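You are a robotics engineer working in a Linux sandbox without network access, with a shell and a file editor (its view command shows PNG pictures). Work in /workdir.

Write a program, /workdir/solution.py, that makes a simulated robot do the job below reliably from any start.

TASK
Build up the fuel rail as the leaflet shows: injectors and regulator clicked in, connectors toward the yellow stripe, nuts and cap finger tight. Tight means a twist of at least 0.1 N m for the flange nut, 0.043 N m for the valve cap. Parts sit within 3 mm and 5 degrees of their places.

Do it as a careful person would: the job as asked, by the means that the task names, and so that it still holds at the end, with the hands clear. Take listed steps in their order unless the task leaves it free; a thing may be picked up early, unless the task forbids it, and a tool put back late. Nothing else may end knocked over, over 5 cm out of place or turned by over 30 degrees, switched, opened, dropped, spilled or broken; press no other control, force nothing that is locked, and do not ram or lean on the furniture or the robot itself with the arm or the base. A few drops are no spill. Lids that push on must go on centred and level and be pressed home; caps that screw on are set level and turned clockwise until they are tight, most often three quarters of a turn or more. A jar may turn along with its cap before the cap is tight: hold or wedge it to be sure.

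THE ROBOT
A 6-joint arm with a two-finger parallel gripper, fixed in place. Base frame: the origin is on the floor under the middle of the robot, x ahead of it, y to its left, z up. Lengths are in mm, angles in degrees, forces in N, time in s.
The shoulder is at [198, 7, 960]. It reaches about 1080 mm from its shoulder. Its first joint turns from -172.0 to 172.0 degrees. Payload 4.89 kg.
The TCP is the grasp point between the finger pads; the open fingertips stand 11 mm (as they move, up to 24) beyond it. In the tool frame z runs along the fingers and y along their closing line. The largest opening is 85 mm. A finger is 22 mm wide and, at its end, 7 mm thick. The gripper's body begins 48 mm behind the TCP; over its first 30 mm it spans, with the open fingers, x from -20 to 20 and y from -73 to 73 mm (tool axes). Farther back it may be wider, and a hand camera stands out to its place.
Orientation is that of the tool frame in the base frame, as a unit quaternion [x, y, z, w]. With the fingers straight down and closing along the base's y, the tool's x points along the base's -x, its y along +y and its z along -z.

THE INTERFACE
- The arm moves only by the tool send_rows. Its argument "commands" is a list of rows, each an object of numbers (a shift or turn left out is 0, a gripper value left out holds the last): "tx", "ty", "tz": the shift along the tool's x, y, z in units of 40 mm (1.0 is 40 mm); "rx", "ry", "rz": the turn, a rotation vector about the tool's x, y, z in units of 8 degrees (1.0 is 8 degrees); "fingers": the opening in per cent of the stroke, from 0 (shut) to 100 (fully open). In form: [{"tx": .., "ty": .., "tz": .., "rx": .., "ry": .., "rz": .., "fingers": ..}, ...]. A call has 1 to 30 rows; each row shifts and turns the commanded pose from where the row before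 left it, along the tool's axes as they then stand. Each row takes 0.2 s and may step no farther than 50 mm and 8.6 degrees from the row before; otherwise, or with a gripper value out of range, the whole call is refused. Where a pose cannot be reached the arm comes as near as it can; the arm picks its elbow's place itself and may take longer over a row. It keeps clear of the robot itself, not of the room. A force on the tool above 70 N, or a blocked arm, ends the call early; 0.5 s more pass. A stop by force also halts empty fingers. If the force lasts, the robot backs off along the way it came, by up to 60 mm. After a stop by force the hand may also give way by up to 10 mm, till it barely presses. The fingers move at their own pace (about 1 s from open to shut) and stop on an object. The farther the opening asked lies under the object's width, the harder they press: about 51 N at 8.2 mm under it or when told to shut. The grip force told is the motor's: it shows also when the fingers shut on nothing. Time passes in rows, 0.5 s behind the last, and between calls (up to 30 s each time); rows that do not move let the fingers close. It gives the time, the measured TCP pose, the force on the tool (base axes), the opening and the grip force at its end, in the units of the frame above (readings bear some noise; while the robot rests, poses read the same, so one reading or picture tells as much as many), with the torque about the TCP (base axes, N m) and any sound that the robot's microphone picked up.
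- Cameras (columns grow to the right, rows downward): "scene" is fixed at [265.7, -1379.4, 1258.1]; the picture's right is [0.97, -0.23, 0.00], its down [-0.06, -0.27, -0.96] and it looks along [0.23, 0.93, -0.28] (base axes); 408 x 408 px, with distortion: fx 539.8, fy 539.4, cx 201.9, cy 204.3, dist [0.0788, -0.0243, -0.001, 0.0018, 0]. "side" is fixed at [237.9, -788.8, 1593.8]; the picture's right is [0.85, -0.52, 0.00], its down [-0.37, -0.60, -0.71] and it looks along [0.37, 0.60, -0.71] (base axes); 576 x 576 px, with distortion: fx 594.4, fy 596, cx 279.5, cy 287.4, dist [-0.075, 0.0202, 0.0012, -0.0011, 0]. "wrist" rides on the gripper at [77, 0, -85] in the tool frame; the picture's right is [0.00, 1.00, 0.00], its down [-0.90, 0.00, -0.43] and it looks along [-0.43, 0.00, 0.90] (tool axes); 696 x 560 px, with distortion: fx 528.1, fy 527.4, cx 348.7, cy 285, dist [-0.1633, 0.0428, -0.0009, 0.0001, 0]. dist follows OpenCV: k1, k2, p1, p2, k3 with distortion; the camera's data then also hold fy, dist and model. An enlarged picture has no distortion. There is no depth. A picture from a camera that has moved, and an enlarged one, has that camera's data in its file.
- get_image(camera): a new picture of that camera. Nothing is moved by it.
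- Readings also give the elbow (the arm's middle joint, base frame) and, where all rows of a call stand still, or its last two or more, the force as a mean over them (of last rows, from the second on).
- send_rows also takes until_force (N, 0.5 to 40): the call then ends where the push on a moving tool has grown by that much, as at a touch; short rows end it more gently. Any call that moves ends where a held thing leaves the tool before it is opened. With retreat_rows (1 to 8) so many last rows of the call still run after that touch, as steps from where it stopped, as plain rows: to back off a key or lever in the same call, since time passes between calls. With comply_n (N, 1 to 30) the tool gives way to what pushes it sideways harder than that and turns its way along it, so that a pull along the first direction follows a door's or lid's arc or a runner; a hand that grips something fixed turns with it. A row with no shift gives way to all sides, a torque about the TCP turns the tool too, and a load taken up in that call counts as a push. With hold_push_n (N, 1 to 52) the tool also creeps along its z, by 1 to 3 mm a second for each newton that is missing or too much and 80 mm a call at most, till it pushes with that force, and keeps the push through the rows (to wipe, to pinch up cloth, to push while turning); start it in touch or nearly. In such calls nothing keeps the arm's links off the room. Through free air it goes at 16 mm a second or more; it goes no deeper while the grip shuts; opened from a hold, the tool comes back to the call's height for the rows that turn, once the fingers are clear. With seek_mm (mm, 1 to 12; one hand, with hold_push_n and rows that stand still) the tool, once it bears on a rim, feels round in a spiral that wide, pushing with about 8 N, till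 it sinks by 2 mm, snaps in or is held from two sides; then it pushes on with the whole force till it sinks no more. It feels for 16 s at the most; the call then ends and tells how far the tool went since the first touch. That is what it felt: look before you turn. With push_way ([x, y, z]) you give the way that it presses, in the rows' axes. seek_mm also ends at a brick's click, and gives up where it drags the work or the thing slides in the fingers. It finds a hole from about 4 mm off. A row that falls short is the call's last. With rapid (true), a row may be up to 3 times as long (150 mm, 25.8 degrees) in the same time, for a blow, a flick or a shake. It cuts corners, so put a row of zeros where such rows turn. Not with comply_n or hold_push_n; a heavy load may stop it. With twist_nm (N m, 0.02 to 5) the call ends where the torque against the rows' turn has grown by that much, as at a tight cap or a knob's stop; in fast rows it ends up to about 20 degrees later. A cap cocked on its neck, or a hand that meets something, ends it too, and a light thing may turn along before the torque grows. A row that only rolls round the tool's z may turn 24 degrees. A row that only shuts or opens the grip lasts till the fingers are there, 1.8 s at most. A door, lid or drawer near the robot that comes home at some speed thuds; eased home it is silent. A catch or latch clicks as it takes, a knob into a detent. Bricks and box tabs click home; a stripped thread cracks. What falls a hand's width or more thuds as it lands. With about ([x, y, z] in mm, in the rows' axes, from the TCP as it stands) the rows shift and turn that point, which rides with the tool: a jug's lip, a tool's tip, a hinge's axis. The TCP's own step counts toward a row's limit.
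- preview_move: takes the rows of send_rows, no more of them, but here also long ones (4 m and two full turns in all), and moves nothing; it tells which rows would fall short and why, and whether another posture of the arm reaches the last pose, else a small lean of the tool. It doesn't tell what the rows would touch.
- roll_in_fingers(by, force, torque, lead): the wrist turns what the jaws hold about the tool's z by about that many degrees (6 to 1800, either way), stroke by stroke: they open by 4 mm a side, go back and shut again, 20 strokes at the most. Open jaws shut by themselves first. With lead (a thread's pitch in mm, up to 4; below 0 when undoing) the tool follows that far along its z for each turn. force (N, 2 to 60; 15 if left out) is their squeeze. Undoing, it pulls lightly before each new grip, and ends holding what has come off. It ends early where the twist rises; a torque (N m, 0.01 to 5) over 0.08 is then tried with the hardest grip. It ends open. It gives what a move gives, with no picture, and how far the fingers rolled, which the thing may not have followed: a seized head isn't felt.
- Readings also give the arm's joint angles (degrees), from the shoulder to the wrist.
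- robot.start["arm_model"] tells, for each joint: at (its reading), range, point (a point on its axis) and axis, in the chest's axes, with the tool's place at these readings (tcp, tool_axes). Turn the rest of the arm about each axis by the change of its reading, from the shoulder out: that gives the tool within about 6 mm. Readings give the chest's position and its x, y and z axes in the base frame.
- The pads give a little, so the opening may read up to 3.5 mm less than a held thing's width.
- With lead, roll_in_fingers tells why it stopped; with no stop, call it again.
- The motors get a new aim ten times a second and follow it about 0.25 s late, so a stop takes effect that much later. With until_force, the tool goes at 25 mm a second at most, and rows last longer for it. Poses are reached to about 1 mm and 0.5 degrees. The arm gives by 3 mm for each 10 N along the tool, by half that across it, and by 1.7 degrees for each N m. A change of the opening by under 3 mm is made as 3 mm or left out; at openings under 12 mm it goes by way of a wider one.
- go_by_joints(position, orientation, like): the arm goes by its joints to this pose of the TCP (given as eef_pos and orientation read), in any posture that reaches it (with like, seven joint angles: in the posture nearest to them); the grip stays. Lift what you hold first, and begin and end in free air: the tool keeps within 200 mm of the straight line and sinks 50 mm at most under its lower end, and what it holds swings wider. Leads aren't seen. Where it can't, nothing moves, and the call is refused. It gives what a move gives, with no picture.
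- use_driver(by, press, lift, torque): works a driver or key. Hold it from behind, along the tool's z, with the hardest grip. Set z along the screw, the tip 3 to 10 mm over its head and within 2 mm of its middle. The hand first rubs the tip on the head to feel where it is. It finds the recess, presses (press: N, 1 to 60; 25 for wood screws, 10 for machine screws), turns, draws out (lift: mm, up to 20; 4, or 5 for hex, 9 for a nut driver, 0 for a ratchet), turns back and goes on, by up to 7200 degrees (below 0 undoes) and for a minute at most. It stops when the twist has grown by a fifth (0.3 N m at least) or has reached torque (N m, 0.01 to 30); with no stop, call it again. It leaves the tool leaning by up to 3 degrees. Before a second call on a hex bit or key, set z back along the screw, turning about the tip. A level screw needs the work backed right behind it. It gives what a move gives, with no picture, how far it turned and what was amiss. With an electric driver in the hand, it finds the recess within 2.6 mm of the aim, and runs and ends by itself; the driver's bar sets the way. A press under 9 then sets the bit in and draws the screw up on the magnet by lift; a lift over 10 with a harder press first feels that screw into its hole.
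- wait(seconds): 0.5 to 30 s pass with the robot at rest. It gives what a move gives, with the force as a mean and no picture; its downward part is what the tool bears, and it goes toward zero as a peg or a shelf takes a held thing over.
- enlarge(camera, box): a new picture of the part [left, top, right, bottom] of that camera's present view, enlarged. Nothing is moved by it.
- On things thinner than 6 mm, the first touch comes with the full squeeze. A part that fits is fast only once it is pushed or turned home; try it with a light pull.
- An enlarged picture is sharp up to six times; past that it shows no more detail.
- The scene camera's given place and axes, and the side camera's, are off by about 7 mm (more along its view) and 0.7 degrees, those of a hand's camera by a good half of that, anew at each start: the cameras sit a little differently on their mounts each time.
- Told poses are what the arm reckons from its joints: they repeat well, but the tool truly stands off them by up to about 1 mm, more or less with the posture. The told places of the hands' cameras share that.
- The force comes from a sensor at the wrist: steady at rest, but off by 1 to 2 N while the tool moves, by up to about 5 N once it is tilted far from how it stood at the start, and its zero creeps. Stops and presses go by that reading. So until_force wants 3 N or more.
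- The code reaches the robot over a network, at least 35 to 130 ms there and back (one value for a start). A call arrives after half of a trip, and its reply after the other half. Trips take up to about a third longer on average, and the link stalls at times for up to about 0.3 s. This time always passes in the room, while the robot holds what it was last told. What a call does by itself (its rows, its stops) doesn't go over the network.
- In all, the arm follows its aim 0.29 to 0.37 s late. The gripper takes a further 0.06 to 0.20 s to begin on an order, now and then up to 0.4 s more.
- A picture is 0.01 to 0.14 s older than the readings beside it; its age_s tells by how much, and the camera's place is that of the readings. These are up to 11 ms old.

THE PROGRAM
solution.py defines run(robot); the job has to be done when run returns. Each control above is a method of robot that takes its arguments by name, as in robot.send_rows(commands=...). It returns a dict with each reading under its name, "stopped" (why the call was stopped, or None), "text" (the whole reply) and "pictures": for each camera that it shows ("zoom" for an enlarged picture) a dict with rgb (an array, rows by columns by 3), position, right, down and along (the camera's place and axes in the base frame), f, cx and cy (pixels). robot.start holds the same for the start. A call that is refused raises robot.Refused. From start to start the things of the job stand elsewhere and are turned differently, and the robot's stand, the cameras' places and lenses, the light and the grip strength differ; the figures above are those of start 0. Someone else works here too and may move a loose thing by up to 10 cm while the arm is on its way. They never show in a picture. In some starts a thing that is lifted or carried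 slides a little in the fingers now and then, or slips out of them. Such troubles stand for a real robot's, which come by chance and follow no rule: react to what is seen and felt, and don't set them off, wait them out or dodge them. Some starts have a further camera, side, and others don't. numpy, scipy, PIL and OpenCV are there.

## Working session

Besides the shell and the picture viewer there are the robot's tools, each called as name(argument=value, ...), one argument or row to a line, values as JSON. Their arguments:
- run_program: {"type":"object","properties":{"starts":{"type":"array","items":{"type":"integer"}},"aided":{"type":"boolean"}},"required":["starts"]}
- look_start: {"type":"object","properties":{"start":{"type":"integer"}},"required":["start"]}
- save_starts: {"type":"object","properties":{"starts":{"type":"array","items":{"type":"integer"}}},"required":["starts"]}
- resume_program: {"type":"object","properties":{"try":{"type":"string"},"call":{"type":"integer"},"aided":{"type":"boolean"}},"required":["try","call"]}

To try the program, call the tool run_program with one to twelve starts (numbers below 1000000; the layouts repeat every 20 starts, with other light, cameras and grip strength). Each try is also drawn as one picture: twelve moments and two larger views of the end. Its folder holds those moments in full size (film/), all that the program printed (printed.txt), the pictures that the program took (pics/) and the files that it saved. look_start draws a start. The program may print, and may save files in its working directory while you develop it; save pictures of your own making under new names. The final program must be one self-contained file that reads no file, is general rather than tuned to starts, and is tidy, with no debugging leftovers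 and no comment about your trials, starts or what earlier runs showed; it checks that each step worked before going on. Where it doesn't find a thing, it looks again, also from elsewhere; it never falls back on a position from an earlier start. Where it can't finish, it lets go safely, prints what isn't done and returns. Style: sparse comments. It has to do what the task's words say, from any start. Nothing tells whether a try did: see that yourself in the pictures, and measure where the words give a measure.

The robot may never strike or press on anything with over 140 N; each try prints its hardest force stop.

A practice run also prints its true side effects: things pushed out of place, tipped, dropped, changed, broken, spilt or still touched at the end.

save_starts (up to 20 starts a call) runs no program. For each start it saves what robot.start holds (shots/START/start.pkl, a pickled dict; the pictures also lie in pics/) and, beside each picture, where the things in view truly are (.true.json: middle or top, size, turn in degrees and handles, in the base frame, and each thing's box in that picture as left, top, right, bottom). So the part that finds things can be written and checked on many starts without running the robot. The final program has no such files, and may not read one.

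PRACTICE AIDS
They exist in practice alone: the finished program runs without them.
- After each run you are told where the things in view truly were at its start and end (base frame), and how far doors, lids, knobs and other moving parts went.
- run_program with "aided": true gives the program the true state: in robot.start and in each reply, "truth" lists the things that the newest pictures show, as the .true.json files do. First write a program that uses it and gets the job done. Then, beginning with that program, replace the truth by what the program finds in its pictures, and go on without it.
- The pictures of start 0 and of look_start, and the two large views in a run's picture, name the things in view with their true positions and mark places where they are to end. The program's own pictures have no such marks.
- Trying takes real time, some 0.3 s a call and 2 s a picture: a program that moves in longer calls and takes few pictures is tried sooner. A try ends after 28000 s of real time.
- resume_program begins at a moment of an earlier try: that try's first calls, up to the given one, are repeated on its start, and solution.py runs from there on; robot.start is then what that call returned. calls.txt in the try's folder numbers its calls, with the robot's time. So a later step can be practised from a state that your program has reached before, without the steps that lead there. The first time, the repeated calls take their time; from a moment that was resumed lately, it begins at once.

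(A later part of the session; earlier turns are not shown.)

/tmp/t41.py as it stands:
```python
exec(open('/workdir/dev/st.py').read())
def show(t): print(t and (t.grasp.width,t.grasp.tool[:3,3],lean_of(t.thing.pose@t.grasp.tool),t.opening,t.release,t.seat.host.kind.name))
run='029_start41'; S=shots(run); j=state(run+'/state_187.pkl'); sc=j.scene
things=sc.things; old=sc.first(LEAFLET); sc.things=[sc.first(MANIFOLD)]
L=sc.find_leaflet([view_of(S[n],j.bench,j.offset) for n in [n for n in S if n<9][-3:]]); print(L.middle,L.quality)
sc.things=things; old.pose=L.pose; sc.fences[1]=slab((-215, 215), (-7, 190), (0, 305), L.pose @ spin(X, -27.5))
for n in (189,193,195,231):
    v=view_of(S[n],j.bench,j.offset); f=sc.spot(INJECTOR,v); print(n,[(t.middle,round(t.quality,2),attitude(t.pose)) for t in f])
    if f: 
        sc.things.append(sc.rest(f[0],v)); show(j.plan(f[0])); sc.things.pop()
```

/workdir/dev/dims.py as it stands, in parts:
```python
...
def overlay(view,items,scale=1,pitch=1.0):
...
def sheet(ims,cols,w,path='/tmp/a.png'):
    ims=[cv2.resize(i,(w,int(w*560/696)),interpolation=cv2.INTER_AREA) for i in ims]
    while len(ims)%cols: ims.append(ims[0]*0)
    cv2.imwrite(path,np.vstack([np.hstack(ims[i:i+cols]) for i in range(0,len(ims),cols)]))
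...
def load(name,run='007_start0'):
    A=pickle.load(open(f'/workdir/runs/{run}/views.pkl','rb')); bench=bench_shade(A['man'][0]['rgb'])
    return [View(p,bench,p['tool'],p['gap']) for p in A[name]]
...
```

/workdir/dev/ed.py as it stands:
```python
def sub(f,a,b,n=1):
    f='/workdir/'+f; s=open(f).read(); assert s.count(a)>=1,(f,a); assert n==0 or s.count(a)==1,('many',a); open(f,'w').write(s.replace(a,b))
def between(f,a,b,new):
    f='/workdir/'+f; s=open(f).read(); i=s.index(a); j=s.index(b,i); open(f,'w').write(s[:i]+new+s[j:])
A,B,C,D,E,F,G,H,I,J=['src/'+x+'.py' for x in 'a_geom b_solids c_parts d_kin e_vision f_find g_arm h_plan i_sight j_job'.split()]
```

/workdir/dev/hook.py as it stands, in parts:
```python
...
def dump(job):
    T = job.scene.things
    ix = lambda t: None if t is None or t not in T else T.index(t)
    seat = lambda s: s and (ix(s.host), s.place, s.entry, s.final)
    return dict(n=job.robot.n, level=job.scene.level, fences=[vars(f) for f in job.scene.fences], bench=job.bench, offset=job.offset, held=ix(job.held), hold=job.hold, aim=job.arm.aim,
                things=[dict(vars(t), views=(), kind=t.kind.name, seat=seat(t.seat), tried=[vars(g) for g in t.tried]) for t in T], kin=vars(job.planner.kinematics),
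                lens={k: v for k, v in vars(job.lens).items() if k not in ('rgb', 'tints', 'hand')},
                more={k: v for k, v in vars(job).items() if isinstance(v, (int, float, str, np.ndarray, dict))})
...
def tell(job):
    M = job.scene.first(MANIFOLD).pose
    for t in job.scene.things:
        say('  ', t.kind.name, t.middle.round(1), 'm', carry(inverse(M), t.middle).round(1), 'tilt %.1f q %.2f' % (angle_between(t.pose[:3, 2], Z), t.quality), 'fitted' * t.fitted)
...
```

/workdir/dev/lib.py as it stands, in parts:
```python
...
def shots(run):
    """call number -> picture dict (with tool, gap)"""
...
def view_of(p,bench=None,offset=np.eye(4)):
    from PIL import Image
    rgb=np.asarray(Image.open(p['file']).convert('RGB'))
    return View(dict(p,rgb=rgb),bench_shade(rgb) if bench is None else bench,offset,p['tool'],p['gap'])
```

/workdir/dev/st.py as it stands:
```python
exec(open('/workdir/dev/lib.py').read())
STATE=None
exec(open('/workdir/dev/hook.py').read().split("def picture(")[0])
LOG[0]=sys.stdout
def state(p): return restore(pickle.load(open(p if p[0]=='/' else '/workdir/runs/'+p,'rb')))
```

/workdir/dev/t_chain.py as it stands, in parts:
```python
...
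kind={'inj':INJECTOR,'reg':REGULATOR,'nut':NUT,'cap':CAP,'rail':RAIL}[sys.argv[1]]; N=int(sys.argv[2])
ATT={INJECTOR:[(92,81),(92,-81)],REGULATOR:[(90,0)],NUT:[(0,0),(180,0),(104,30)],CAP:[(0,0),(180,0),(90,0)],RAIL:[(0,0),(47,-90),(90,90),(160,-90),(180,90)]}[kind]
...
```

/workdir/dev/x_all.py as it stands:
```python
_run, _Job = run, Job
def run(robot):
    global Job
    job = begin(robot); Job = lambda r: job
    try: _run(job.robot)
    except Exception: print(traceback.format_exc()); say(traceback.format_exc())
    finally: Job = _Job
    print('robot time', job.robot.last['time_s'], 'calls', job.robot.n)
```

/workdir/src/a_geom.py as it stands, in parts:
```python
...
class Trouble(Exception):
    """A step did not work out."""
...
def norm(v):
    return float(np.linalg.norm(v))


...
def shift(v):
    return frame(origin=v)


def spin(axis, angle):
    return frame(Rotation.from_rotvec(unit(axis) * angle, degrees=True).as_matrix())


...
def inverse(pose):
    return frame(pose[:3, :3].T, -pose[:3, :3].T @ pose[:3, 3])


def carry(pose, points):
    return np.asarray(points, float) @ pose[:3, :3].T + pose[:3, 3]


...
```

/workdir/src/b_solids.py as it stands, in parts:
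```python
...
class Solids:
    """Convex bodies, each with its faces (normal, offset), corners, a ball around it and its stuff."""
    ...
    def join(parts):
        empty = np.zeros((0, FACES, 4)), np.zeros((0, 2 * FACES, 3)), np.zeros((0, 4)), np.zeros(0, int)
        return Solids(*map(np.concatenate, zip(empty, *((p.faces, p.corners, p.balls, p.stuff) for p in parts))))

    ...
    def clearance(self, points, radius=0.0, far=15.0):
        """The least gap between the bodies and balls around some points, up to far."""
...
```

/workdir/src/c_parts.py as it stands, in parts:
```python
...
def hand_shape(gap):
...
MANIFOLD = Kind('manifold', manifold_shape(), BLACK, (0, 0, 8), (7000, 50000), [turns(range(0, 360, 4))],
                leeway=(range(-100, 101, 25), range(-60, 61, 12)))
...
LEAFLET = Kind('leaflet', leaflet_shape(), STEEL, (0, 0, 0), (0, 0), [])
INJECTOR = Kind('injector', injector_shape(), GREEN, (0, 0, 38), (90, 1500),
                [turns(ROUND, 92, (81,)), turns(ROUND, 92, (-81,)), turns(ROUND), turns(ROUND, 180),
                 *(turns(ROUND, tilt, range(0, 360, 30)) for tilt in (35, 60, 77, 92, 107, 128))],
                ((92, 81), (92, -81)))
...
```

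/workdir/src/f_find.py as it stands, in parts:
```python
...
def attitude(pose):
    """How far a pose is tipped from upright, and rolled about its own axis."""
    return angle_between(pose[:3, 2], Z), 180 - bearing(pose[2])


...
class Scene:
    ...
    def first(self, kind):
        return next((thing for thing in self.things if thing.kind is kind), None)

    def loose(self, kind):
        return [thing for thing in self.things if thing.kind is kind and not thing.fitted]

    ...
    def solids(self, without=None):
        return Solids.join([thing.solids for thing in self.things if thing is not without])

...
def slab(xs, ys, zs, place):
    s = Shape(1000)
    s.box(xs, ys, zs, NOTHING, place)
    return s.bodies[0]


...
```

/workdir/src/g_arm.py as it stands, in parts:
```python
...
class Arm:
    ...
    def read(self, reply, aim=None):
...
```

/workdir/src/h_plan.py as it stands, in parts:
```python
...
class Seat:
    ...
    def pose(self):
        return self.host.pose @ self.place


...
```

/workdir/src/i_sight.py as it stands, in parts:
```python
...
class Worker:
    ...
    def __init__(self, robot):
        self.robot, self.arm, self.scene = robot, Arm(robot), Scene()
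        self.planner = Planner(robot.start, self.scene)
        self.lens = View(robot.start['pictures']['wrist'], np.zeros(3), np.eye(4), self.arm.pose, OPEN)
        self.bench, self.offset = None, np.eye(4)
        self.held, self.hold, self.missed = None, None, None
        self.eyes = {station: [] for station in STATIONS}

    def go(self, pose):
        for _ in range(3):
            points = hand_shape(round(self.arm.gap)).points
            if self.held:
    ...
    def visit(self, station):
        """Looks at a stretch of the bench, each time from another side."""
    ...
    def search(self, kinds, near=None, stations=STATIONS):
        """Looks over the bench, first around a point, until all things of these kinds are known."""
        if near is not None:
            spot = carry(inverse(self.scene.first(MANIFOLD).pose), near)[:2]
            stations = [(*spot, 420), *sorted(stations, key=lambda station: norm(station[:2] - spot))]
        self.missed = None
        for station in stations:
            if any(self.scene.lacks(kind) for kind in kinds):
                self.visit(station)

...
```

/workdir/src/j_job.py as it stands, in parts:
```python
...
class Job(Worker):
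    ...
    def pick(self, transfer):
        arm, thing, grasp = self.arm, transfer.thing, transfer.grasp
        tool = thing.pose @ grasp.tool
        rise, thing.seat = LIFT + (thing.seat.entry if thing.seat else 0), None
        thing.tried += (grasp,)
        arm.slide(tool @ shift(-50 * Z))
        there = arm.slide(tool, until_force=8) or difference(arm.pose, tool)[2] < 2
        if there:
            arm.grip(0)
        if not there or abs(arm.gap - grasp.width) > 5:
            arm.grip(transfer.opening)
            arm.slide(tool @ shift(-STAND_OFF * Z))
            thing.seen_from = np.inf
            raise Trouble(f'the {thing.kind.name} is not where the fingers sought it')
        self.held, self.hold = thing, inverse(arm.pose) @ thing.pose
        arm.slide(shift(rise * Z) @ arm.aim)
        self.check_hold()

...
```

```bash
cd /workdir && cat >> /tmp/t41.py <<'E'
d=pickle.load(open('/workdir/runs/029_start41/state_187.pkl','rb'))
for t in d['things']:
    if t['kind']=='leaflet': t['pose']=L.pose
d['fences'][1]=vars(sc.fences[1]); pickle.dump(d,open('/workdir/runs/029_start41/state_187b.pk','wb'))
E
OMP_NUM_THREADS=1 python3 /tmp/t41.py >/dev/null; cat dev/t_chain.py; cat dev/build.sh; dev/build.sh dev/x_all.py runs/029_start41/state_187b.pk
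```

```text
"""t_chain.py kind N : drop a part at random near things and follow the chain of plans to its seat"""
exec(open('/workdir/dev/st.py').read())
import glob,re,multiprocessing as mp,time
kind={'inj':INJECTOR,'reg':REGULATOR,'nut':NUT,'cap':CAP,'rail':RAIL}[sys.argv[1]]; N=int(sys.argv[2])
ATT={INJECTOR:[(92,81),(92,-81)],REGULATOR:[(90,0)],NUT:[(0,0),(180,0),(104,30)],CAP:[(0,0),(180,0),(90,0)],RAIL:[(0,0),(47,-90),(90,90),(160,-90),(180,90)]}[kind]
def states():
    out=[]
    for d in sorted(glob.glob('/workdir/runs/0[12][0-9]_start*')):
        if int(d.split('/')[-1][:3])<18: continue
        for f in sorted(glob.glob(d+'/state_*.pkl'),key=lambda f:int(re.findall(r'(\d+)\.pkl',f)[0])):
            S=pickle.load(open(f,'rb')); left=[k for k in NEEDED if sum(t['fitted'] for t in S['things'] if t['kind']==k.name)<NEEDED[k]]
            if left and left[0] is kind and S['held'] is None and any(t['kind']==kind.name and not t['fitted'] for t in S['things']): out.append(f); break
    return out
SS=states()
def one(i):
    import signal
    def h(*a): raise TimeoutError
    signal.signal(signal.SIGALRM,h); signal.alarm(90)
    try: return one_(i)
    except TimeoutError: return i,'',ATT[(i//2)%len(ATT)],0,0,[],'SLOW '+' '.join(f.name for f in traceback.extract_tb(sys.exc_info()[2])),90
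    finally: signal.alarm(0)
def one_(i):
    rng=np.random.default_rng(i); f=SS[i%len(SS)]; job=state(f); sc=job.scene; th=sc.loose(kind)[0]; M=sc.first(MANIFOLD).pose
    att=ATT[(i//2)%len(ATT)]; others=sc.solids(th)
    while True:
        pose=M@shift([rng.uniform(-430,430),rng.uniform(-170,150),0])@spin(Z,rng.uniform(0,360))@lying(att[0],att[1] if kind.period else rng.uniform(0,360),kind.shape)
        c=others.clearance(carry(pose,kind.shape.points),0,60)
        if 0<c<(12 if i%2 else 61): break
    th.pose,th.seat,th.tried=pose,None,(); m=carry(inverse(M),th.middle).round(); t0=time.process_time(); chain=[]
    for step in range(6):
        t=Job.plan.__wrapped__(job,th) if hasattr(Job.plan,'__wrapped__') else job.plan(th)
        if not t: return i,f[14:],att,m,round(c,1),chain,'NONE',time.process_time()-t0
        chain.append((t.grasp.width,round(float(lean_of(th.pose@t.grasp.tool))),round(float(lean_of(t.seat.pose@t.grasp.tool))),round(foot(kind,t.seat.pose)-sc.level)))
        if t.seat.final: return i,f[14:],att,m,round(c,1),chain,'ok',time.process_time()-t0
        job.arm.aim=t.seat.pose@t.grasp.tool@shift(-70*Z); th.pose=t.seat.pose; th.seat=t.seat if t.seat.entry else None
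        if kind is RAIL:
            tilt=round(attitude(th.pose)[0]); th.pose=shift(th.middle)@spin(Z,bearing(th.pose[:3,0]))@spin(X,{0:0,35:0,125:90}[tilt])@shift(-kind.shape.middle)
        if not t.seat.entry: th.pose=shift((sc.level-foot(kind,th.pose))*Z)@th.pose
    return i,f[14:],att,m,round(c,1),chain,'LOOP',time.process_time()-t0
if __name__=='__main__':
    from collections import Counter
    with mp.Pool(int(os.cpu_count())) as p: R=p.map(one,range(N),1)
    print(len(SS),'states',sorted(Counter((r[2],r[6],len(r[5])) for r in R).items()),'time max %.1f mean %.1f'%(max(r[7] for r in R),np.mean([r[7] for r in R])))
    for r in R:
        if r[6]!='ok' or len(sys.argv)>3: print(*r[:7],'%.0fs'%r[7])
#!/bin/bash
# build.sh [dev script [state.pkl]]  -> solution.py
cd /workdir
python3 - "$@" <<'Q'
import sys,glob,base64
parts=[open(f).read().strip('\n') for f in sorted(glob.glob('src/*.py'))]
if len(sys.argv)>1:
    st=base64.b64encode(open(sys.argv[2],'rb').read()) if len(sys.argv)>2 else None
    parts+=[open('dev/hook.py').read().strip('\n'),f'STATE = {st!r}',open(sys.argv[1]).read().strip('\n')]
open('solution.py','w').write('\n\n\n'.join(parts)+'\n')
Q
python3 -c "import ast;ast.parse(open('/workdir/solution.py').read())"
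```

resume_program(
  try="029_start41",
  call=187,
)

```text
start 41: the program ran to its end; ended at 1335 s after 236 calls; force stops 0; side effects: none; picture: runs/030_start41/film.png
truly, at the start (base frame, mm): fuel rail middle [728.0, 297.0, 763.0], turned 95.0 degrees; green injector middle [505.0, 216.0, 749.0], turned -135.0 degrees; green injector middle [742.0, 63.0, 749.0], turned -79.0 degrees; green injector middle [554.0, 420.0, 749.0], turned 81.0 degrees; green injector middle [464.0, 23.0, 749.0], turned 119.0 degrees; flange nut middle [518.0, -69.0, 745.0], turned 114.0 degrees; flange nut middle [438.0, -104.0, 745.0], turned 69.0 degrees; pressure regulator middle [765.0, -246.0, 758.0], turned 79.0 degrees; valve cap middle [726.0, -385.0, 748.0], turned 62.0 degrees
truly, at the end (base frame, mm): fuel rail middle [622.0, -10.0, 859.0], turned -90.0 degrees; green injector middle [603.0, 85.0, 812.0], turned -89.0 degrees; green injector middle [603.0, -55.0, 812.0], turned -90.0 degrees; green injector middle [603.0, -125.0, 812.0], turned -90.0 degrees; green injector middle [603.0, 15.0, 812.0], turned -90.0 degrees; flange nut middle [638.0, -90.0, 875.0], turned 107.0 degrees; flange nut middle [638.0, 50.0, 875.0], turned 78.0 degrees; pressure regulator middle [609.0, -145.0, 897.0], turned -121.0 degrees; valve cap middle [609.0, 105.0, 882.0], turned 107.0 degrees; leaflet middle [936.0, 111.0, 873.0], turned -100.0 degrees
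Setback: the flange nut is not where the fingers sought it.
Setback: the flange nut is not where it was.
The fuel rail is built up.
robot time 1335.1 calls 423
```

```bash
cd /workdir && grep -B9 -A12 "#! Trouble the flange nut is not where the f" runs/030_start41/log.txt | cut -c1-170; echo; grep -B9 -A8 "#! Trouble the injector is not where the f" runs/029_start57/log.txt | cut -c1-170; echo;  grep -B6 -A8 "#! Trouble the rail is not where" runs/029_start57/log.txt | cut -c1-170
```

```text
  plan flange nut w 13 at [-0.    0.   28.09] leans 0 0 open 27 27 manifold [-70.   28.  129.8] 0.1s
307 869.4 rows commands=7 -> [440.0, -104.8, 837.9] F [-0.9, 0.4, 0.6] gap 27.2 0.1  | 
  locate 308 flange nut q 0.88 moved [-1.64  0.59 -0.  ] [ 0.    0.   -1.31] foot 739.7 tilt 0.0 1.0s
  plan flange nut w 13 at [-0.    0.   28.09] leans 0 0 open 27 27 manifold [-70.   28.  129.8] 0.1s
309 871.9 rows commands=3 -> [438.8, -103.7, 818.3] F [-0.9, 0.4, 0.6] gap 27.2 0.1  | 
310 874.8 rows commands=4 until_force=8 -> [438.4, -104.1, 767.9] F [-0.5, 0.5, 0.4] gap 27.2 0.1  | 
311 876.2 rows commands=[0.0] -> [438.4, -104.1, 767.9] F [-0.4, 0.6, 0.7] gap 0.0 33.9  | 
312 877.8 rows commands=[27.0] -> [438.4, -104.1, 767.9] F [-0.5, 0.5, 0.5] gap 26.8 0.0  | 
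313 879.5 rows commands=5 -> [438.5, -104.2, 838.1] F [-1.2, 0.2, 0.1] gap 26.8 0.0  | 
#! Trouble the flange nut is not where the fingers sought it
## checkpoint 313
  plan flange nut w 13 at [-0.    0.   28.09] leans 0 0 open 27 27 manifold [-70.   28.  129.8] 0.1s
  plan flange nut w 13 at [-0.    0.   28.09] leans 0 0 open 27 27 manifold [-70.   28.  129.8] 0.1s
314 882.4 rows commands=10 -> [438.5, -104.2, 838.1] F [-0.8, 0.5, 0.5] gap 26.8 0.0  | 
  locate 315 flange nut q 0.00 moved [0. 0. 0.] [0. 0. 0.] foot 739.7 tilt 0.0 0.4s
#! Trouble the flange nut is not where it was
## checkpoint 315
316 886.1 rows commands=12 -> [445.5, -136.9, 1050.6] F [-0.4, 0.0, 2.4] gap 26.8 0.0  | 
  scan 318 new [('flange nut', np.float64(0.88))] gone [] 0.8s
  plan flange nut w 13 at [ 0.    0.   28.09] leans 0 0 open 27 27 manifold [-70.   28.  129.8] 0.1s
  plan flange nut w 13 at [ 0.    0.   28.09] leans 0 0 open 27 27 manifold [-70.   28.  129.8] 0.1s
319 889.5 rows commands=8 -> [490.4, -73.2, 838.3] F [-0.7, 0.4, 0.9] gap 26.8 0.0  | 

## checkpoint 167
  plan injector w 34.1 at [ 4.17 19.1  45.24] leans 32 60 open 48.1 48.1 injector block [25.  30.   8.8] 0.2s
  plan injector w 34.1 at [ 4.17 19.1  45.24] leans 32 60 open 48.1 48.1 injector block [25.  30.   8.8] 0.2s
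168 367.5 rows commands=5 -> [693.2, 20.2, 827.8] F [-1.0, 0.4, 1.1] gap 48.1 0.0  | 
  locate 169 injector q 0.81 moved [-0.41  0.29  0.  ] [ 0.03 -0.22  0.  ] foot 739.4 tilt 92.0 4.6s
  plan injector w 34.1 at [ 4.17 19.1  45.24] leans 32 60 open 48.1 48.1 injector block [25.  30.   8.8] 0.2s
170 373.7 rows commands=3 -> [682.7, 20.7, 811.1] F [-0.5, 0.4, 1.4] gap 48.1 0.1  | 
171 376.7 rows commands=4 until_force=8 -> [656.4, 20.8, 771.1] F [-0.3, 2.5, 7.4] gap 48.4 1.6  | 
172 378.4 rows commands=5 -> [692.9, 20.9, 824.6] F [-0.7, 0.3, 0.6] gap 48.1 0.1  | 
#! Trouble the injector is not where the fingers sought it
## checkpoint 172
  plan injector w 13.5 at [-5.89 22.   70.53] leans 33 60 open 27.5 27.5 injector block [ 25.  -30.    8.8] 0.2s
  plan injector w 13.5 at [-5.89 22.   70.53] leans 33 60 open 27.5 27.5 injector block [ 25.  -30.    8.8] 0.2s
173 380.1 rows commands=[27.5] -> [692.9, 20.8, 824.5] F [-0.7, 0.1, 0.7] gap 27.3 0.1  | 
174 385.9 rows commands=25 -> [718.6, 4.5, 829.9] F [-0.9, 0.9, 0.9] gap 27.3 0.1  | 
  locate 175 injector q 0.74 moved [ 0.1  -0.19  0.  ] [ 0.01 -0.07  0.  ] foot 739.4 tilt 92.0 5.2s
  plan injector w 13.5 at [-5.89 22.   70.53] leans 33 60 open 27.5 27.5 injector block [ 25.  -30.    8.8] 0.2s
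176 392.4 rows commands=2 -> [708.2, 5.6, 813.5] F [-0.5, 0.4, 1.2] gap 27.3 0.1  | 

## checkpoint 217
  plan rail w 22 at [ 0.   -0.   38.76] leans 0 0 open 36 36 manifold [ 0.   0.  95.3] 0.1s
  plan rail w 22 at [ 0.   -0.   38.76] leans 0 0 open 36 36 manifold [ 0.   0.  95.3] 0.1s
218 462.8 rows commands=[36.0] -> [760.6, -325.0, 899.2] F [0.0, 0.4, -0.3] gap 36.0 0.0  | 
219 467.0 rows commands=17 -> [885.5, 46.8, 847.6] F [0.0, 0.3, 0.7] gap 36.0 0.0  | 
  locate 220 rail q 0.43 moved [0. 0. 0.] [0. 0. 0.] foot 739.4 tilt 0.0 9.8s
#! Trouble the rail is not where it was
## checkpoint 220
221 479.1 rows commands=7 -> [846.7, 34.7, 1047.3] F [-0.2, 0.3, 0.5] gap 36.0 0.1  | 
  scan 222 new [('rail', np.float64(0.6))] gone [] 3.9s
  plan rail w 22 at [41.   -0.   44.76] leans 49 0 open 36 36 manifold [ 0.   0.  95.3] 0.3s
  plan rail w 22 at [41.   -0.   44.76] leans 49 0 open 36 36 manifold [ 0.   0.  95.3] 0.3s
223 486.7 rows commands=11 -> [730.4, -29.1, 824.0] F [-0.8, -0.4, 0.1] gap 36.0 0.0  | 
  locate 224 rail q 0.50 moved [ 0.99  1.15 -0.74] [1.64 0.09 0.05] foot 739.5 tilt 47.2 10.0s
  plan rail w 22 at [41.   -0.   44.76] leans 47 0 open 36 36 manifold [ 0.   0.  95.3] 0.2s
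```

```bash
cd /workdir && cat > /tmp/t57.py <<'E'
exec(open('/workdir/dev/st.py').read())
run='029_start57'; S=shots(run); j=state(run+'/state_172.pkl'); sc=j.scene
tell(j)
th=min(sc.loose(INJECTOR),key=lambda t:norm(t.middle-[650,20,750]))
tool=th.pose@th.tried[-1].tool; print(tool, attitude(th.pose))
for d in (0,2,4,6):
    p=carry(tool@shift(-d*Z),hand_shape(48).points); print(d,(tool@shift(-d*Z))[:3,3],p[:,2].min(),{t.kind.name:round(t.solids.clearance(p,0,40),1) for t in sc.things if t.solids.clearance(p,0,40)<40})
ims=[overlay(view_of(S[n],j.bench,j.offset),[(t.kind.shape,t.pose) for t in sc.things if t.kind.rests],pitch=3) for n in (169,175,220,222)]
sheet(ims,2,640)
E
OMP_NUM_THREADS=1 python3 /tmp/t57.py; grep -n "rail" runs/029_start57/log.txt | head -12 | cut -c1-150
```

```text
   manifold [ 760.  -220.   809.4] m [-0. -0. 70.] tilt 0.0 q 0.73 
   leaflet [1062.7 -239.4  870.9] m [ 19.9 302.7 131.5] tilt 0.0 q 0.82 
   regulator block [ 809.8 -489.8  748.2] m [269.9  49.3   8.8] tilt 0.0 q 1.00 
   regulator [ 659.2 -302.1  757.8] m [  82.  -100.9   18.4] tilt 90.0 q 0.41 
   valve cap [ 870.6 -489.1  748.5] m [269.3 110.1   9.1] tilt 9.0 q 0.88 
   flange nut [ 933.  -353.7  744.6] m [134.  172.8   5.2] tilt 0.0 q 0.72 
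   flange nut [ 674.4 -600.9  744.6] m [380.8 -86.3   5.2] tilt 0.0 q 0.82 
   injector block [759.7 145.5 751.1] m [-365.5    0.3   11.7] tilt 0.0 q 0.66 
   rail [896.3  33.8 762.3] m [-253.5  136.8   22.8] tilt 0.0 q 0.59 
   injector [644.2  20.1 749.2] m [-240.3 -115.4    9.8] tilt 92.0 q 0.76 
   injector [ 753.4 -114.5  812.4] m [-105.5   -6.4   73. ] tilt 0.0 q 0.76 fitted
   injector [ 753.4 -255.   812.2] m [35.  -6.7 72.8] tilt 0.0 q 0.73 fitted
   injector [ 753.2 -184.7  812.5] m [-35.3  -6.8  73.1] tilt 0.0 q 0.75 fitted
[[ -0.85   0.    -0.53 656.07]
 [  0.     1.     0.    20.59]
 [  0.53  -0.    -0.85 768.07]
 [  0.     0.     0.     1.  ]] (92.0, 81.0)
0 [656.07  20.59 768.07] 743.5771155715593 {'manifold': 27.1, 'injector block': 19.1, 'rail': 22.8, 'injector': 4.2}
2 [657.13  20.59 769.77] 745.2732117638722 {'manifold': 28.8, 'injector block': 20.8, 'rail': 24.5, 'injector': 4.1}
4 [658.19  20.59 771.46] 746.9693079561849 {'manifold': 28.7, 'injector block': 22.5, 'rail': 26.2, 'injector': 3.9}
6 [659.25  20.58 773.16] 748.6654041484978 {'manifold': 29.7, 'injector block': 22.3, 'rail': 27.9, 'injector': 4.0}
8:  scan 22 new [('injector block', np.float64(0.66)), ('rail', np.float64(0.59)), ('injector', np.float64(0.76)), ('injector', np.float64(0.76)), ('i
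19:   rail [896.3  33.8 762.3] m [-253.   136.7   22.9] tilt 0.0 q 0.59 
279:  plan rail w 22 at [ 0.   -0.   38.76] leans 0 0 open 36 36 manifold [ 0.   0.  95.3] 0.1s
280:  plan rail w 22 at [ 0.   -0.   38.76] leans 0 0 open 36 36 manifold [ 0.   0.  95.3] 0.1s
283:  locate 220 rail q 0.43 moved [0. 0. 0.] [0. 0. 0.] foot 739.4 tilt 0.0 9.8s
284:#! Trouble the rail is not where it was
287:  scan 222 new [('rail', np.float64(0.6))] gone [] 3.9s
288:  plan rail w 22 at [41.   -0.   44.76] leans 49 0 open 36 36 manifold [ 0.   0.  95.3] 0.3s
289:  plan rail w 22 at [41.   -0.   44.76] leans 49 0 open 36 36 manifold [ 0.   0.  95.3] 0.3s
291:  locate 224 rail q 0.50 moved [ 0.99  1.15 -0.74] [1.64 0.09 0.05] foot 739.5 tilt 47.2 10.0s
292:  plan rail w 22 at [41.   -0.   44.76] leans 47 0 open 36 36 manifold [ 0.   0.  95.3] 0.2s
311:  verify 241 rail q 0.63 [ 0.11 -0.71  0.45  0.16  0.26  0.03]
```

View /tmp/a.png

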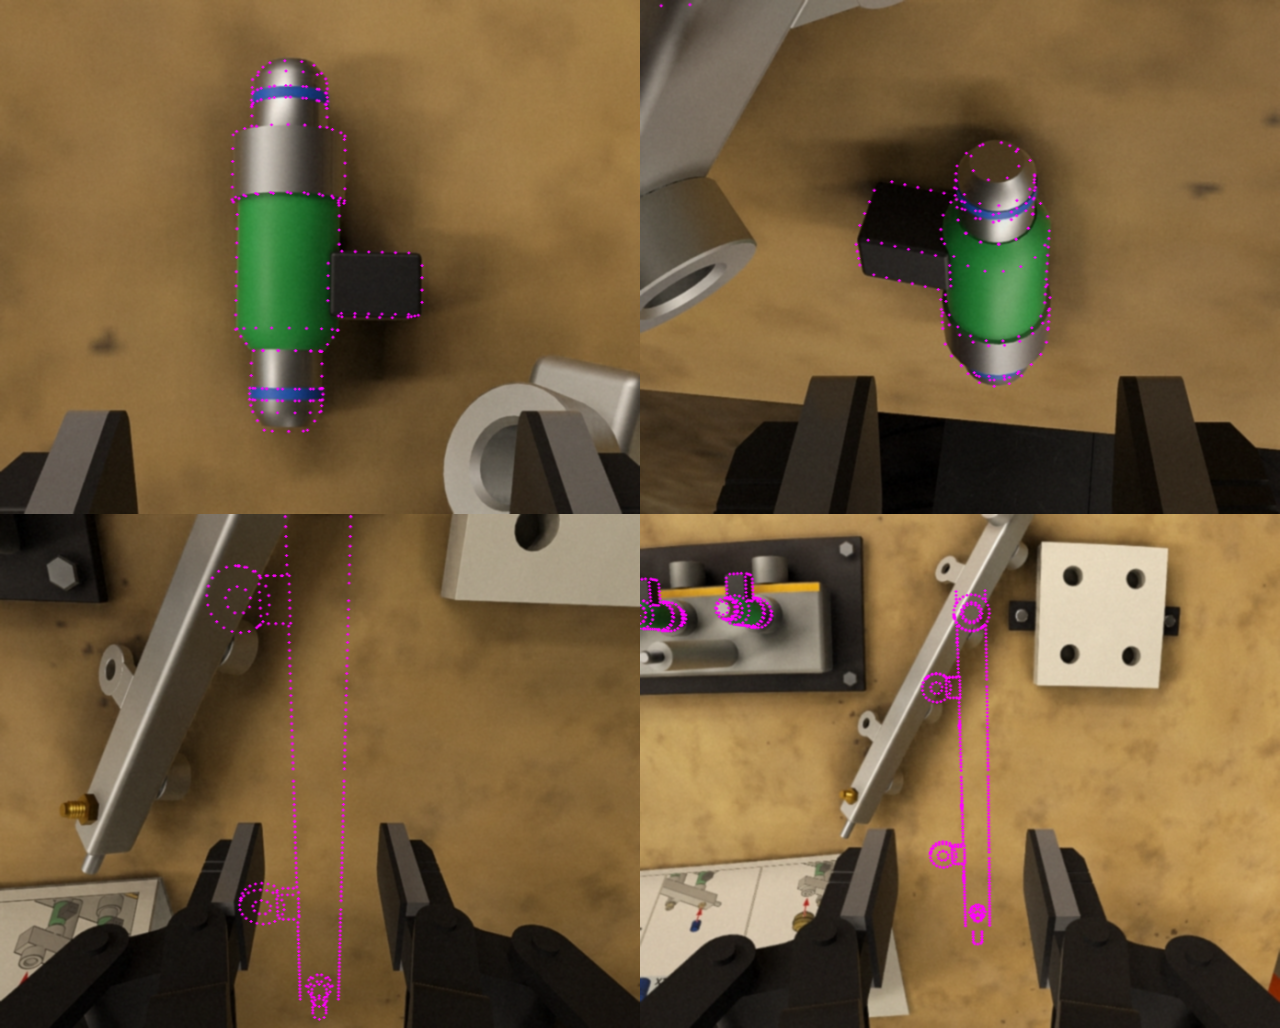

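```bash
cd /workdir && cat > /tmp/e1.py <<'E'
exec(open('/workdir/dev/ed.py').read())
sub(I,'''        if near is not None:
            spot = carry(inverse(self.scene.first(MANIFOLD).pose), near)[:2]
            stations = [(*spot, 420), *sorted(stations, key=lambda station: norm(station[:2] - spot))]
        self.missed = None
''','''        self.missed = None
        if near is not None:
            spot = carry(inverse(self.scene.first(MANIFOLD).pose), near)[:2]
            stations = sorted(stations, key=lambda station: norm(station[:2] - spot))
            self.visit((*spot, 420))
''')
sub(I,'"""Looks over the bench, first around a point, until all things of these kinds are known."""','"""Looks around a point, and then over the bench until all things of these kinds are known."""')
sub(J,'''            thing.seen_from = np.inf
            raise Trouble(f'the {thing.kind.name} is not where the fingers''','''            thing.seen_from, self.missed = np.inf, thing.middle
            raise Trouble(f'the {thing.kind.name} is not where the fingers''')
E
python3 /tmp/e1.py; sed -i "s#/workdir/runs/0\[12\]\[0-9\]_start\*#/workdir/runs/029_start*#" dev/t_chain.py; time OMP_NUM_THREADS=1 timeout 560 python3 dev/t_chain.py inj 80 | cut -c1-220
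```

```text
12 states [(((92, -81), 'ok', 2), 28), (((92, -81), 'ok', 3), 12), (((92, 81), 'ok', 2), 32), (((92, 81), 'ok', 3), 8)] time max 6.0 mean 1.2
real	0m51.875s
user	1m37.527s
sys	0m0.189s
```

```bash
cd /workdir && python3 - <<'E'
s=open('dev/t_chain.py').read()
s=s.replace("rng.uniform(-170,150)","rng.uniform(-190,280)").replace("att=ATT[(i//2)%len(ATT)]; others=sc.solids(th)","att=ATT[(i//2)%len(ATT)]; L=sc.first(LEAFLET).pose; sc.fences[1]=slab((-215, 215), (-7, 190), (0, 305), L @ spin(X, -27.5)); others=Solids.join([sc.solids(th),slab((-210,210),(-3,190),(0,100),L)])")
open('dev/t_chain.py','w').write(s)
E
for k in inj reg nut cap; do OMP_NUM_THREADS=1 timeout 200 python3 dev/t_chain.py $k 60 | cut -c1-330; done
```

```text
12 states [(((92, -81), 'ok', 2), 21), (((92, -81), 'ok', 3), 9), (((92, 81), 'NONE', 0), 1), (((92, 81), 'ok', 2), 18), (((92, 81), 'ok', 3), 11)] time max 6.1 mean 1.0
20 029_start56/state_24.pkl (92, 81) [-345.  274.   10.] 54.4 [] NONE 2s
11 states [(((90, 0), 'ok', 2), 39), (((90, 0), 'ok', 3), 21)] time max 2.8 mean 0.9
11 states [(((0, 0), 'NONE', 0), 1), (((0, 0), 'ok', 1), 17), (((0, 0), 'ok', 2), 2), (((104, 30), 'NONE', 0), 1), (((104, 30), 'ok', 2), 7), (((104, 30), 'ok', 3), 12), (((180, 0), 'NONE', 0), 1), (((180, 0), 'ok', 3), 12), (((180, 0), 'ok', 4), 7)] time max 5.4 mean 1.8
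8 029_start57/state_241.pkl (180, 0) [248. 219.   5.] 29.2 [] NONE 1s
13 029_start50/state_236.pkl (0, 0) [204. 277.   5.] 1.3 [] NONE 4s
47 029_start51/state_208.pkl (104, 30) [-377.   69.    8.] 3.2 [] NONE 2s
11 states [(((0, 0), 'NONE', 0), 1), (((0, 0), 'ok', 1), 18), (((0, 0), 'ok', 2), 1), (((90, 0), 'NONE', 0), 1), (((90, 0), 'ok', 2), 8), (((90, 0), 'ok', 3), 11), (((180, 0), 'ok', 3), 7), (((180, 0), 'ok', 4), 12), (((180, 0), 'ok', 5), 1)] time max 19.5 mean 2.1
13 029_start50/state_338.pkl (0, 0) [204. 277.   8.] 2.0 [] NONE 7s
41 029_start57/state_384.pkl (90, 0) [249. 277.   8.] 4.0 [] NONE 1s
```

```bash
cd /workdir && dev/build.sh && awk 'length>130{print FILENAME":"FNR": "length}' src/*.py; python3 - <<'E'
import ast,re,collections
s=open('/workdir/solution.py').read(); t=ast.parse(s)
names=[n.name for n in ast.walk(t) if isinstance(n,(ast.FunctionDef,ast.ClassDef))]+[n.id for n in ast.walk(t) if isinstance(n,ast.Name) and isinstance(n.ctx,ast.Store) and n.id.isupper()]+[n.attr for n in ast.walk(t) if isinstance(n,ast.Attribute) and isinstance(n.ctx,ast.Store)]
for n in sorted(set(names)):
    if len(re.findall(r'\b'+n+r'\b',s))<2: print('unused',n)
for f in ast.walk(t):
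    if isinstance(f,ast.FunctionDef):
        st={n.id for n in ast.walk(f) if isinstance(n,ast.Name) and isinstance(n.ctx,ast.Store)}|{a.arg for a in f.args.args}
        ld={n.id for n in ast.walk(f) if isinstance(n,ast.Name) and isinstance(n.ctx,ast.Load)}
        if st-ld-{'_','self'}: print(f.name,st-ld-{'_','self'})
print(len(s.splitlines()), s.count('#'))
E
grep -n "#" solution.py | cut -c1-170; sed -n 1,145p src/b_solids.py
```

```text
src/g_arm.py:19: 131
src/h_plan.py:132: 136
src/h_plan.py:139: 133
src/h_plan.py:187: 133
src/j_job.py:54: 135
src/j_job.py:66: 135
src/j_job.py:314: 133
src/j_job.py:342: 133
src/j_job.py:343: 131
unused run
chain {'pan'}
1991 42
23:# ---------------------------------------------------------------- geometry
108:# ---------------------------------------------------------------- solid models
275:# ---------------------------------------------------------------- the things of the job
277:# The manifold's frame lies on the bench, with x along the bores and -y toward the stripe.
281:# The rail's frame lies under its cups.
287:BENCH = 740.0           # a first guess at the bench's height, until it is measured
288:WORK_SIDE, WORK_FRONT, WORK_BACK = 600, -210, 320  # the clear part of the bench around the manifold
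446:    mark: int           # the stuff by which it is spotted
447:    anchor: tuple       # the middle of that patch
448:    area: tuple         # the least and most that is seen of it, in mm2
449:    turns: list         # for each way in which it may rest, how it may be turned
450:    rests: tuple = ()   # tilts and rolls in which it can be let go on the bench; none if it is fixed
451:    period: int = 360   # it looks the same when turned by this about z; 0 if round
452:    leeway: tuple = ((0,), (0,))  # how far the patch's middle may lie off the anchor, along x and y
453:    sure: float = 0.4   # the least share of its edges that a picture has to show
473:RAIL_ROLLS = (0, -47, 90, -160, 180)  # on its cups, on its ears, on its side, and on its port in two ways
499:NEEDED = {INJECTOR: 4, RAIL: 1, NUT: 2, REGULATOR: 1, CAP: 1}  # in the leaflet's order
506:    quality: float = 0.0  # the share of its edges that the pictures showed
507:    edges: float = 0.0    # how many were sought
508:    colours: float = 1.0  # how well its patch of colour has the right outline
510:    seat: object = None   # where it was put
512:    tried: tuple = ()     # the grasps that came to nothing
513:    views: tuple = ()     # the last pictures in which it was measured since it was put down
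532:# ---------------------------------------------------------------- the arm
541:        self.limits[2] += 16, -10  # the elbow is neither stretched nor folded
585:        sweep = np.interp(joints[1], (25, 45, 55), (104, 114, 121))  # the robot's body bars the way further round
599:# ---------------------------------------------------------------- pictures
1015:        if kind is INJECTOR:  # its connector cannot lie inside the bench
1149:# ---------------------------------------------------------------- moves
1152:GIVE = 0.3  # mm for each newton along the tool
1160:        self.tare = 0.0  # the upward force that is read when nothing is touched
1216:# ---------------------------------------------------------------- planning
1423:                # On the open bench, grasps that are turned alike fare alike.
1431:# ---------------------------------------------------------------- getting about and looking
1434:# Points around the manifold to look at, each with the camera's distance.
1592:        if thing.views and same and best not in same:  # an earlier picture helps to tell two likely poses apart
1601:# ---------------------------------------------------------------- handling
1603:# The opening of the fingers for pressing on a part, and the height at which they meet it.
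1605:# A thread's pitch, the turn that it takes in all, and the torque to which it is tightened.
1607:# How far a held part is expected to be off, in shifts and turns along its own axes.
1734:        squared = kind is INJECTOR and abs(self.hold[1, 0]) > 0.998  # a pad lies flat on its connector
1805:        if thing.kind is RAIL and abs(arm.aim[2, 1]) > 0.7:  # drawn out level, the upper finger tips it toward the hand
# ---------------------------------------------------------------- solid models

NOTHING, STEEL, GREEN, BLUE, BRASS, BLACK, WHITE, YELLOW = range(8)
FACES = 18


@dataclass
class Solids:
    """Convex bodies, each with its faces (normal, offset), corners, a ball around it and its stuff."""
    faces: np.ndarray
    corners: np.ndarray
    balls: np.ndarray
    stuff: np.ndarray

    def at(self, pose):
        normals = self.faces[..., :3] @ pose[:3, :3].T
        offsets = self.faces[..., 3] + normals @ pose[:3, 3]
        balls = np.c_[carry(pose, self.balls[:, :3]), self.balls[:, 3]]
        return Solids(np.concatenate([normals, offsets[..., None]], -1), carry(pose, self.corners), balls, self.stuff)

    def only(self, keep):
        return Solids(self.faces[keep], self.corners[keep], self.balls[keep], self.stuff[keep])

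    def near(self, point, radius):
        return self.only((self.faces[..., :3] @ point - self.faces[..., 3]).max(1) < radius)

    @staticmethod
    def join(parts):
        empty = np.zeros((0, FACES, 4)), np.zeros((0, 2 * FACES, 3)), np.zeros((0, 4)), np.zeros(0, int)
        return Solids(*map(np.concatenate, zip(empty, *((p.faces, p.corners, p.balls, p.stuff) for p in parts))))

    def cast(self, eye, rays):
        """How far each ray gets, and the stuff that it meets there."""
        centres = self.balls[:, :3] - eye
        aside = (centres ** 2).sum(1) - (rays @ centres.T) ** 2
        ray, body = np.nonzero(aside < self.balls[:, 3] ** 2)
        faces = self.faces[body]
        rate = np.einsum('nfk,nk->nf', faces[..., :3], rays[ray])
        rate[np.abs(rate) < 1e-9] = 1e-9
        t = (faces[..., 3] - faces[..., :3] @ eye) / rate
        enter, leave = np.where(rate < 0, t, -1e9).max(1), np.where(rate > 0, t, 1e9).min(1)
        order = np.flatnonzero((enter < leave) & (enter > 0))
        order = order[np.argsort(-enter[order])]
        depth, stuff = np.full(len(rays), np.inf), np.full(len(rays), NOTHING)
        depth[ray[order]], stuff[ray[order]] = enter[order], self.stuff[body[order]]
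        return depth, stuff

    def clearance(self, points, radius=0.0, far=15.0):
        """The least gap between the bodies and balls around some points, up to far."""
        low, high = self.corners.min(1) - far - radius, self.corners.max(1) + far + radius
        least = far
        for body in np.flatnonzero(np.all((low < points.max(0)) & (high > points.min(0)), axis=1)):
            close = points[np.all((points > low[body]) & (points < high[body]), axis=1)]
            gaps = (close @ self.faces[body, :, :3].T - self.faces[body, :, 3]).max(1)
            least = min(least, np.min(gaps, initial=np.inf) - radius)
        return float(least)


class Shape:
    """A thing in its own frame: bodies, the edges that a camera sees, and points on its skin."""

    def __init__(self, grain=3.0):
        self.grain = grain
        self.bodies, self.lines, self.rings, self.cones, self.patches = [], [], [], [], []

    def body(self, lower, upper, stuff, place):
        """The body between two polygons with their corners counter-clockwise."""
        lower, upper = carry(place, lower), carry(place, upper)
        sides = unit(np.cross(np.roll(lower, -1, 0) - lower, upper - lower))
        axis = unit(np.cross(lower[1] - lower[0], lower[2] - lower[1]))
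        normals = np.vstack([sides, -axis, axis])
        offsets = (normals * np.vstack([lower, lower[0], upper[0]])).sum(1)
        corners = np.vstack([lower, upper])
        middle = corners.mean(0)
        bound = np.r_[middle, np.linalg.norm(corners - middle, axis=1).max()]
        faces, corners = np.resize(np.c_[normals, offsets], (1, FACES, 4)), np.resize(corners, (1, 2 * FACES, 3))
        self.bodies.append(Solids(faces, corners, bound[None], np.array([stuff])))
        pitch = max(self.grain, bound[3] / 12)
        for a, b, c, d, normal in zip(lower, np.roll(lower, -1, 0), upper, np.roll(upper, -1, 0), sides):
            self.patch(a, b, c, d, normal, stuff, pitch)
        for polygon, normal in ((lower, -axis), (upper, axis)):
            half = len(polygon) // 2
            for i in range(half - 1):
                self.patch(polygon[i], polygon[i + 1], polygon[-1 - i], polygon[-2 - i], normal, stuff, pitch)
        return lower, upper

    def patch(self, a, b, c, d, normal, stuff, pitch):
        wide, long = (norm(b - a) + norm(d - c)) / 2, (norm(c - a) + norm(d - b)) / 2
        n, m = (max(1, round(size / pitch)) for size in (wide, long))
        u, v = (g.reshape(-1, 1) for g in np.meshgrid((np.arange(n) + 0.5) / n, (np.arange(m) + 0.5) / m))
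        points = (a + u * (b - a)) * (1 - v) + (c + u * (d - c)) * v
        self.patches.append(np.c_[points, np.tile([*normal, stuff, wide * long / (n * m)], (n * m, 1))])

    def prism(self, outline, z0, z1, stuff, place=np.eye(4), edges=True):
        outline = np.asarray(outline, float)
        lower, upper = self.body(*(np.c_[outline, np.full(len(outline), z)] for z in (z0, z1)), stuff, place)
        if edges:
            for a, b in ((lower, np.roll(lower, -1, 0)), (upper, np.roll(upper, -1, 0)), (lower, upper)):
                self.lines += zip(a, b)

    def box(self, xs, ys, zs, stuff, place=np.eye(4), edges=True):
        (x0, x1), (y0, y1) = sorted(xs), sorted(ys)
        self.prism([(x0, y0), (x1, y0), (x1, y1), (x0, y1)], *zs, stuff, place, edges)

    def hexagon(self, flats, z0, z1, stuff, place=np.eye(4), edges=True):
        self.prism(flats / np.sqrt(3) * heading(np.arange(0, 360, 60))[:, :2], z0, z1, stuff, place, edges)

    def turned(self, profile, stuff, place=np.eye(4), edges=True):
        """A body of revolution through the points (radius, height)."""
        circle = heading(np.arange(FACES - 2) * 360 / (FACES - 2))
        for (r0, z0), (r1, z1) in zip(profile, profile[1:]):
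            self.body(r0 * circle + z0 * Z, r1 * circle + z1 * Z, stuff, place)
        if edges:
            self.contour(profile, place)

    def contour(self, profile, place=np.eye(4)):
        self.cones += [(place, *lower, *upper, 180) for lower, upper in zip(profile, profile[1:])]
        for r, z in profile:
            self.ring(r, z, place)

    def fillet(self, a, b, radius, outward):
        """A rounded edge around the line from a to b."""
        along = np.subtract(b, a)
        self.cones.append((pointing(along, outward, a), radius, 0, radius, norm(along), 45))

    def ring(self, radius, z, place=np.eye(4), sunk=0.0):
        self.rings.append((place @ shift(z * Z), radius, sunk))

    def hole(self, radius, z, place=np.eye(4)):
        self.turned([(radius, z - 0.1), (radius, z + 0.05)], BLACK, place, edges=False)
        self.ring(radius, z, place)

    def done(self):
        self.solids = Solids.join(self.bodies)
        skin = np.vstack(self.patches)
        outside = skin[:, :3] + 0.3 * skin[:, 3:6]
        gaps = (np.einsum('bfk,nk->nbf', self.solids.faces[..., :3], outside) - self.solids.faces[..., 3]).max(2)
        self.skin = skin[gaps.min(1) > 0]
        corners = self.solids.corners.reshape(-1, 3)
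        self.middle = (corners.min(0) + corners.max(0)) / 2
        self.radius = np.linalg.norm(corners - self.middle, axis=1).max()
        points = np.vstack([corners, self.skin[:, :3]])
        self.points = points[np.unique(np.round(points / self.grain), axis=0, return_index=True)[1]]
        return self
```

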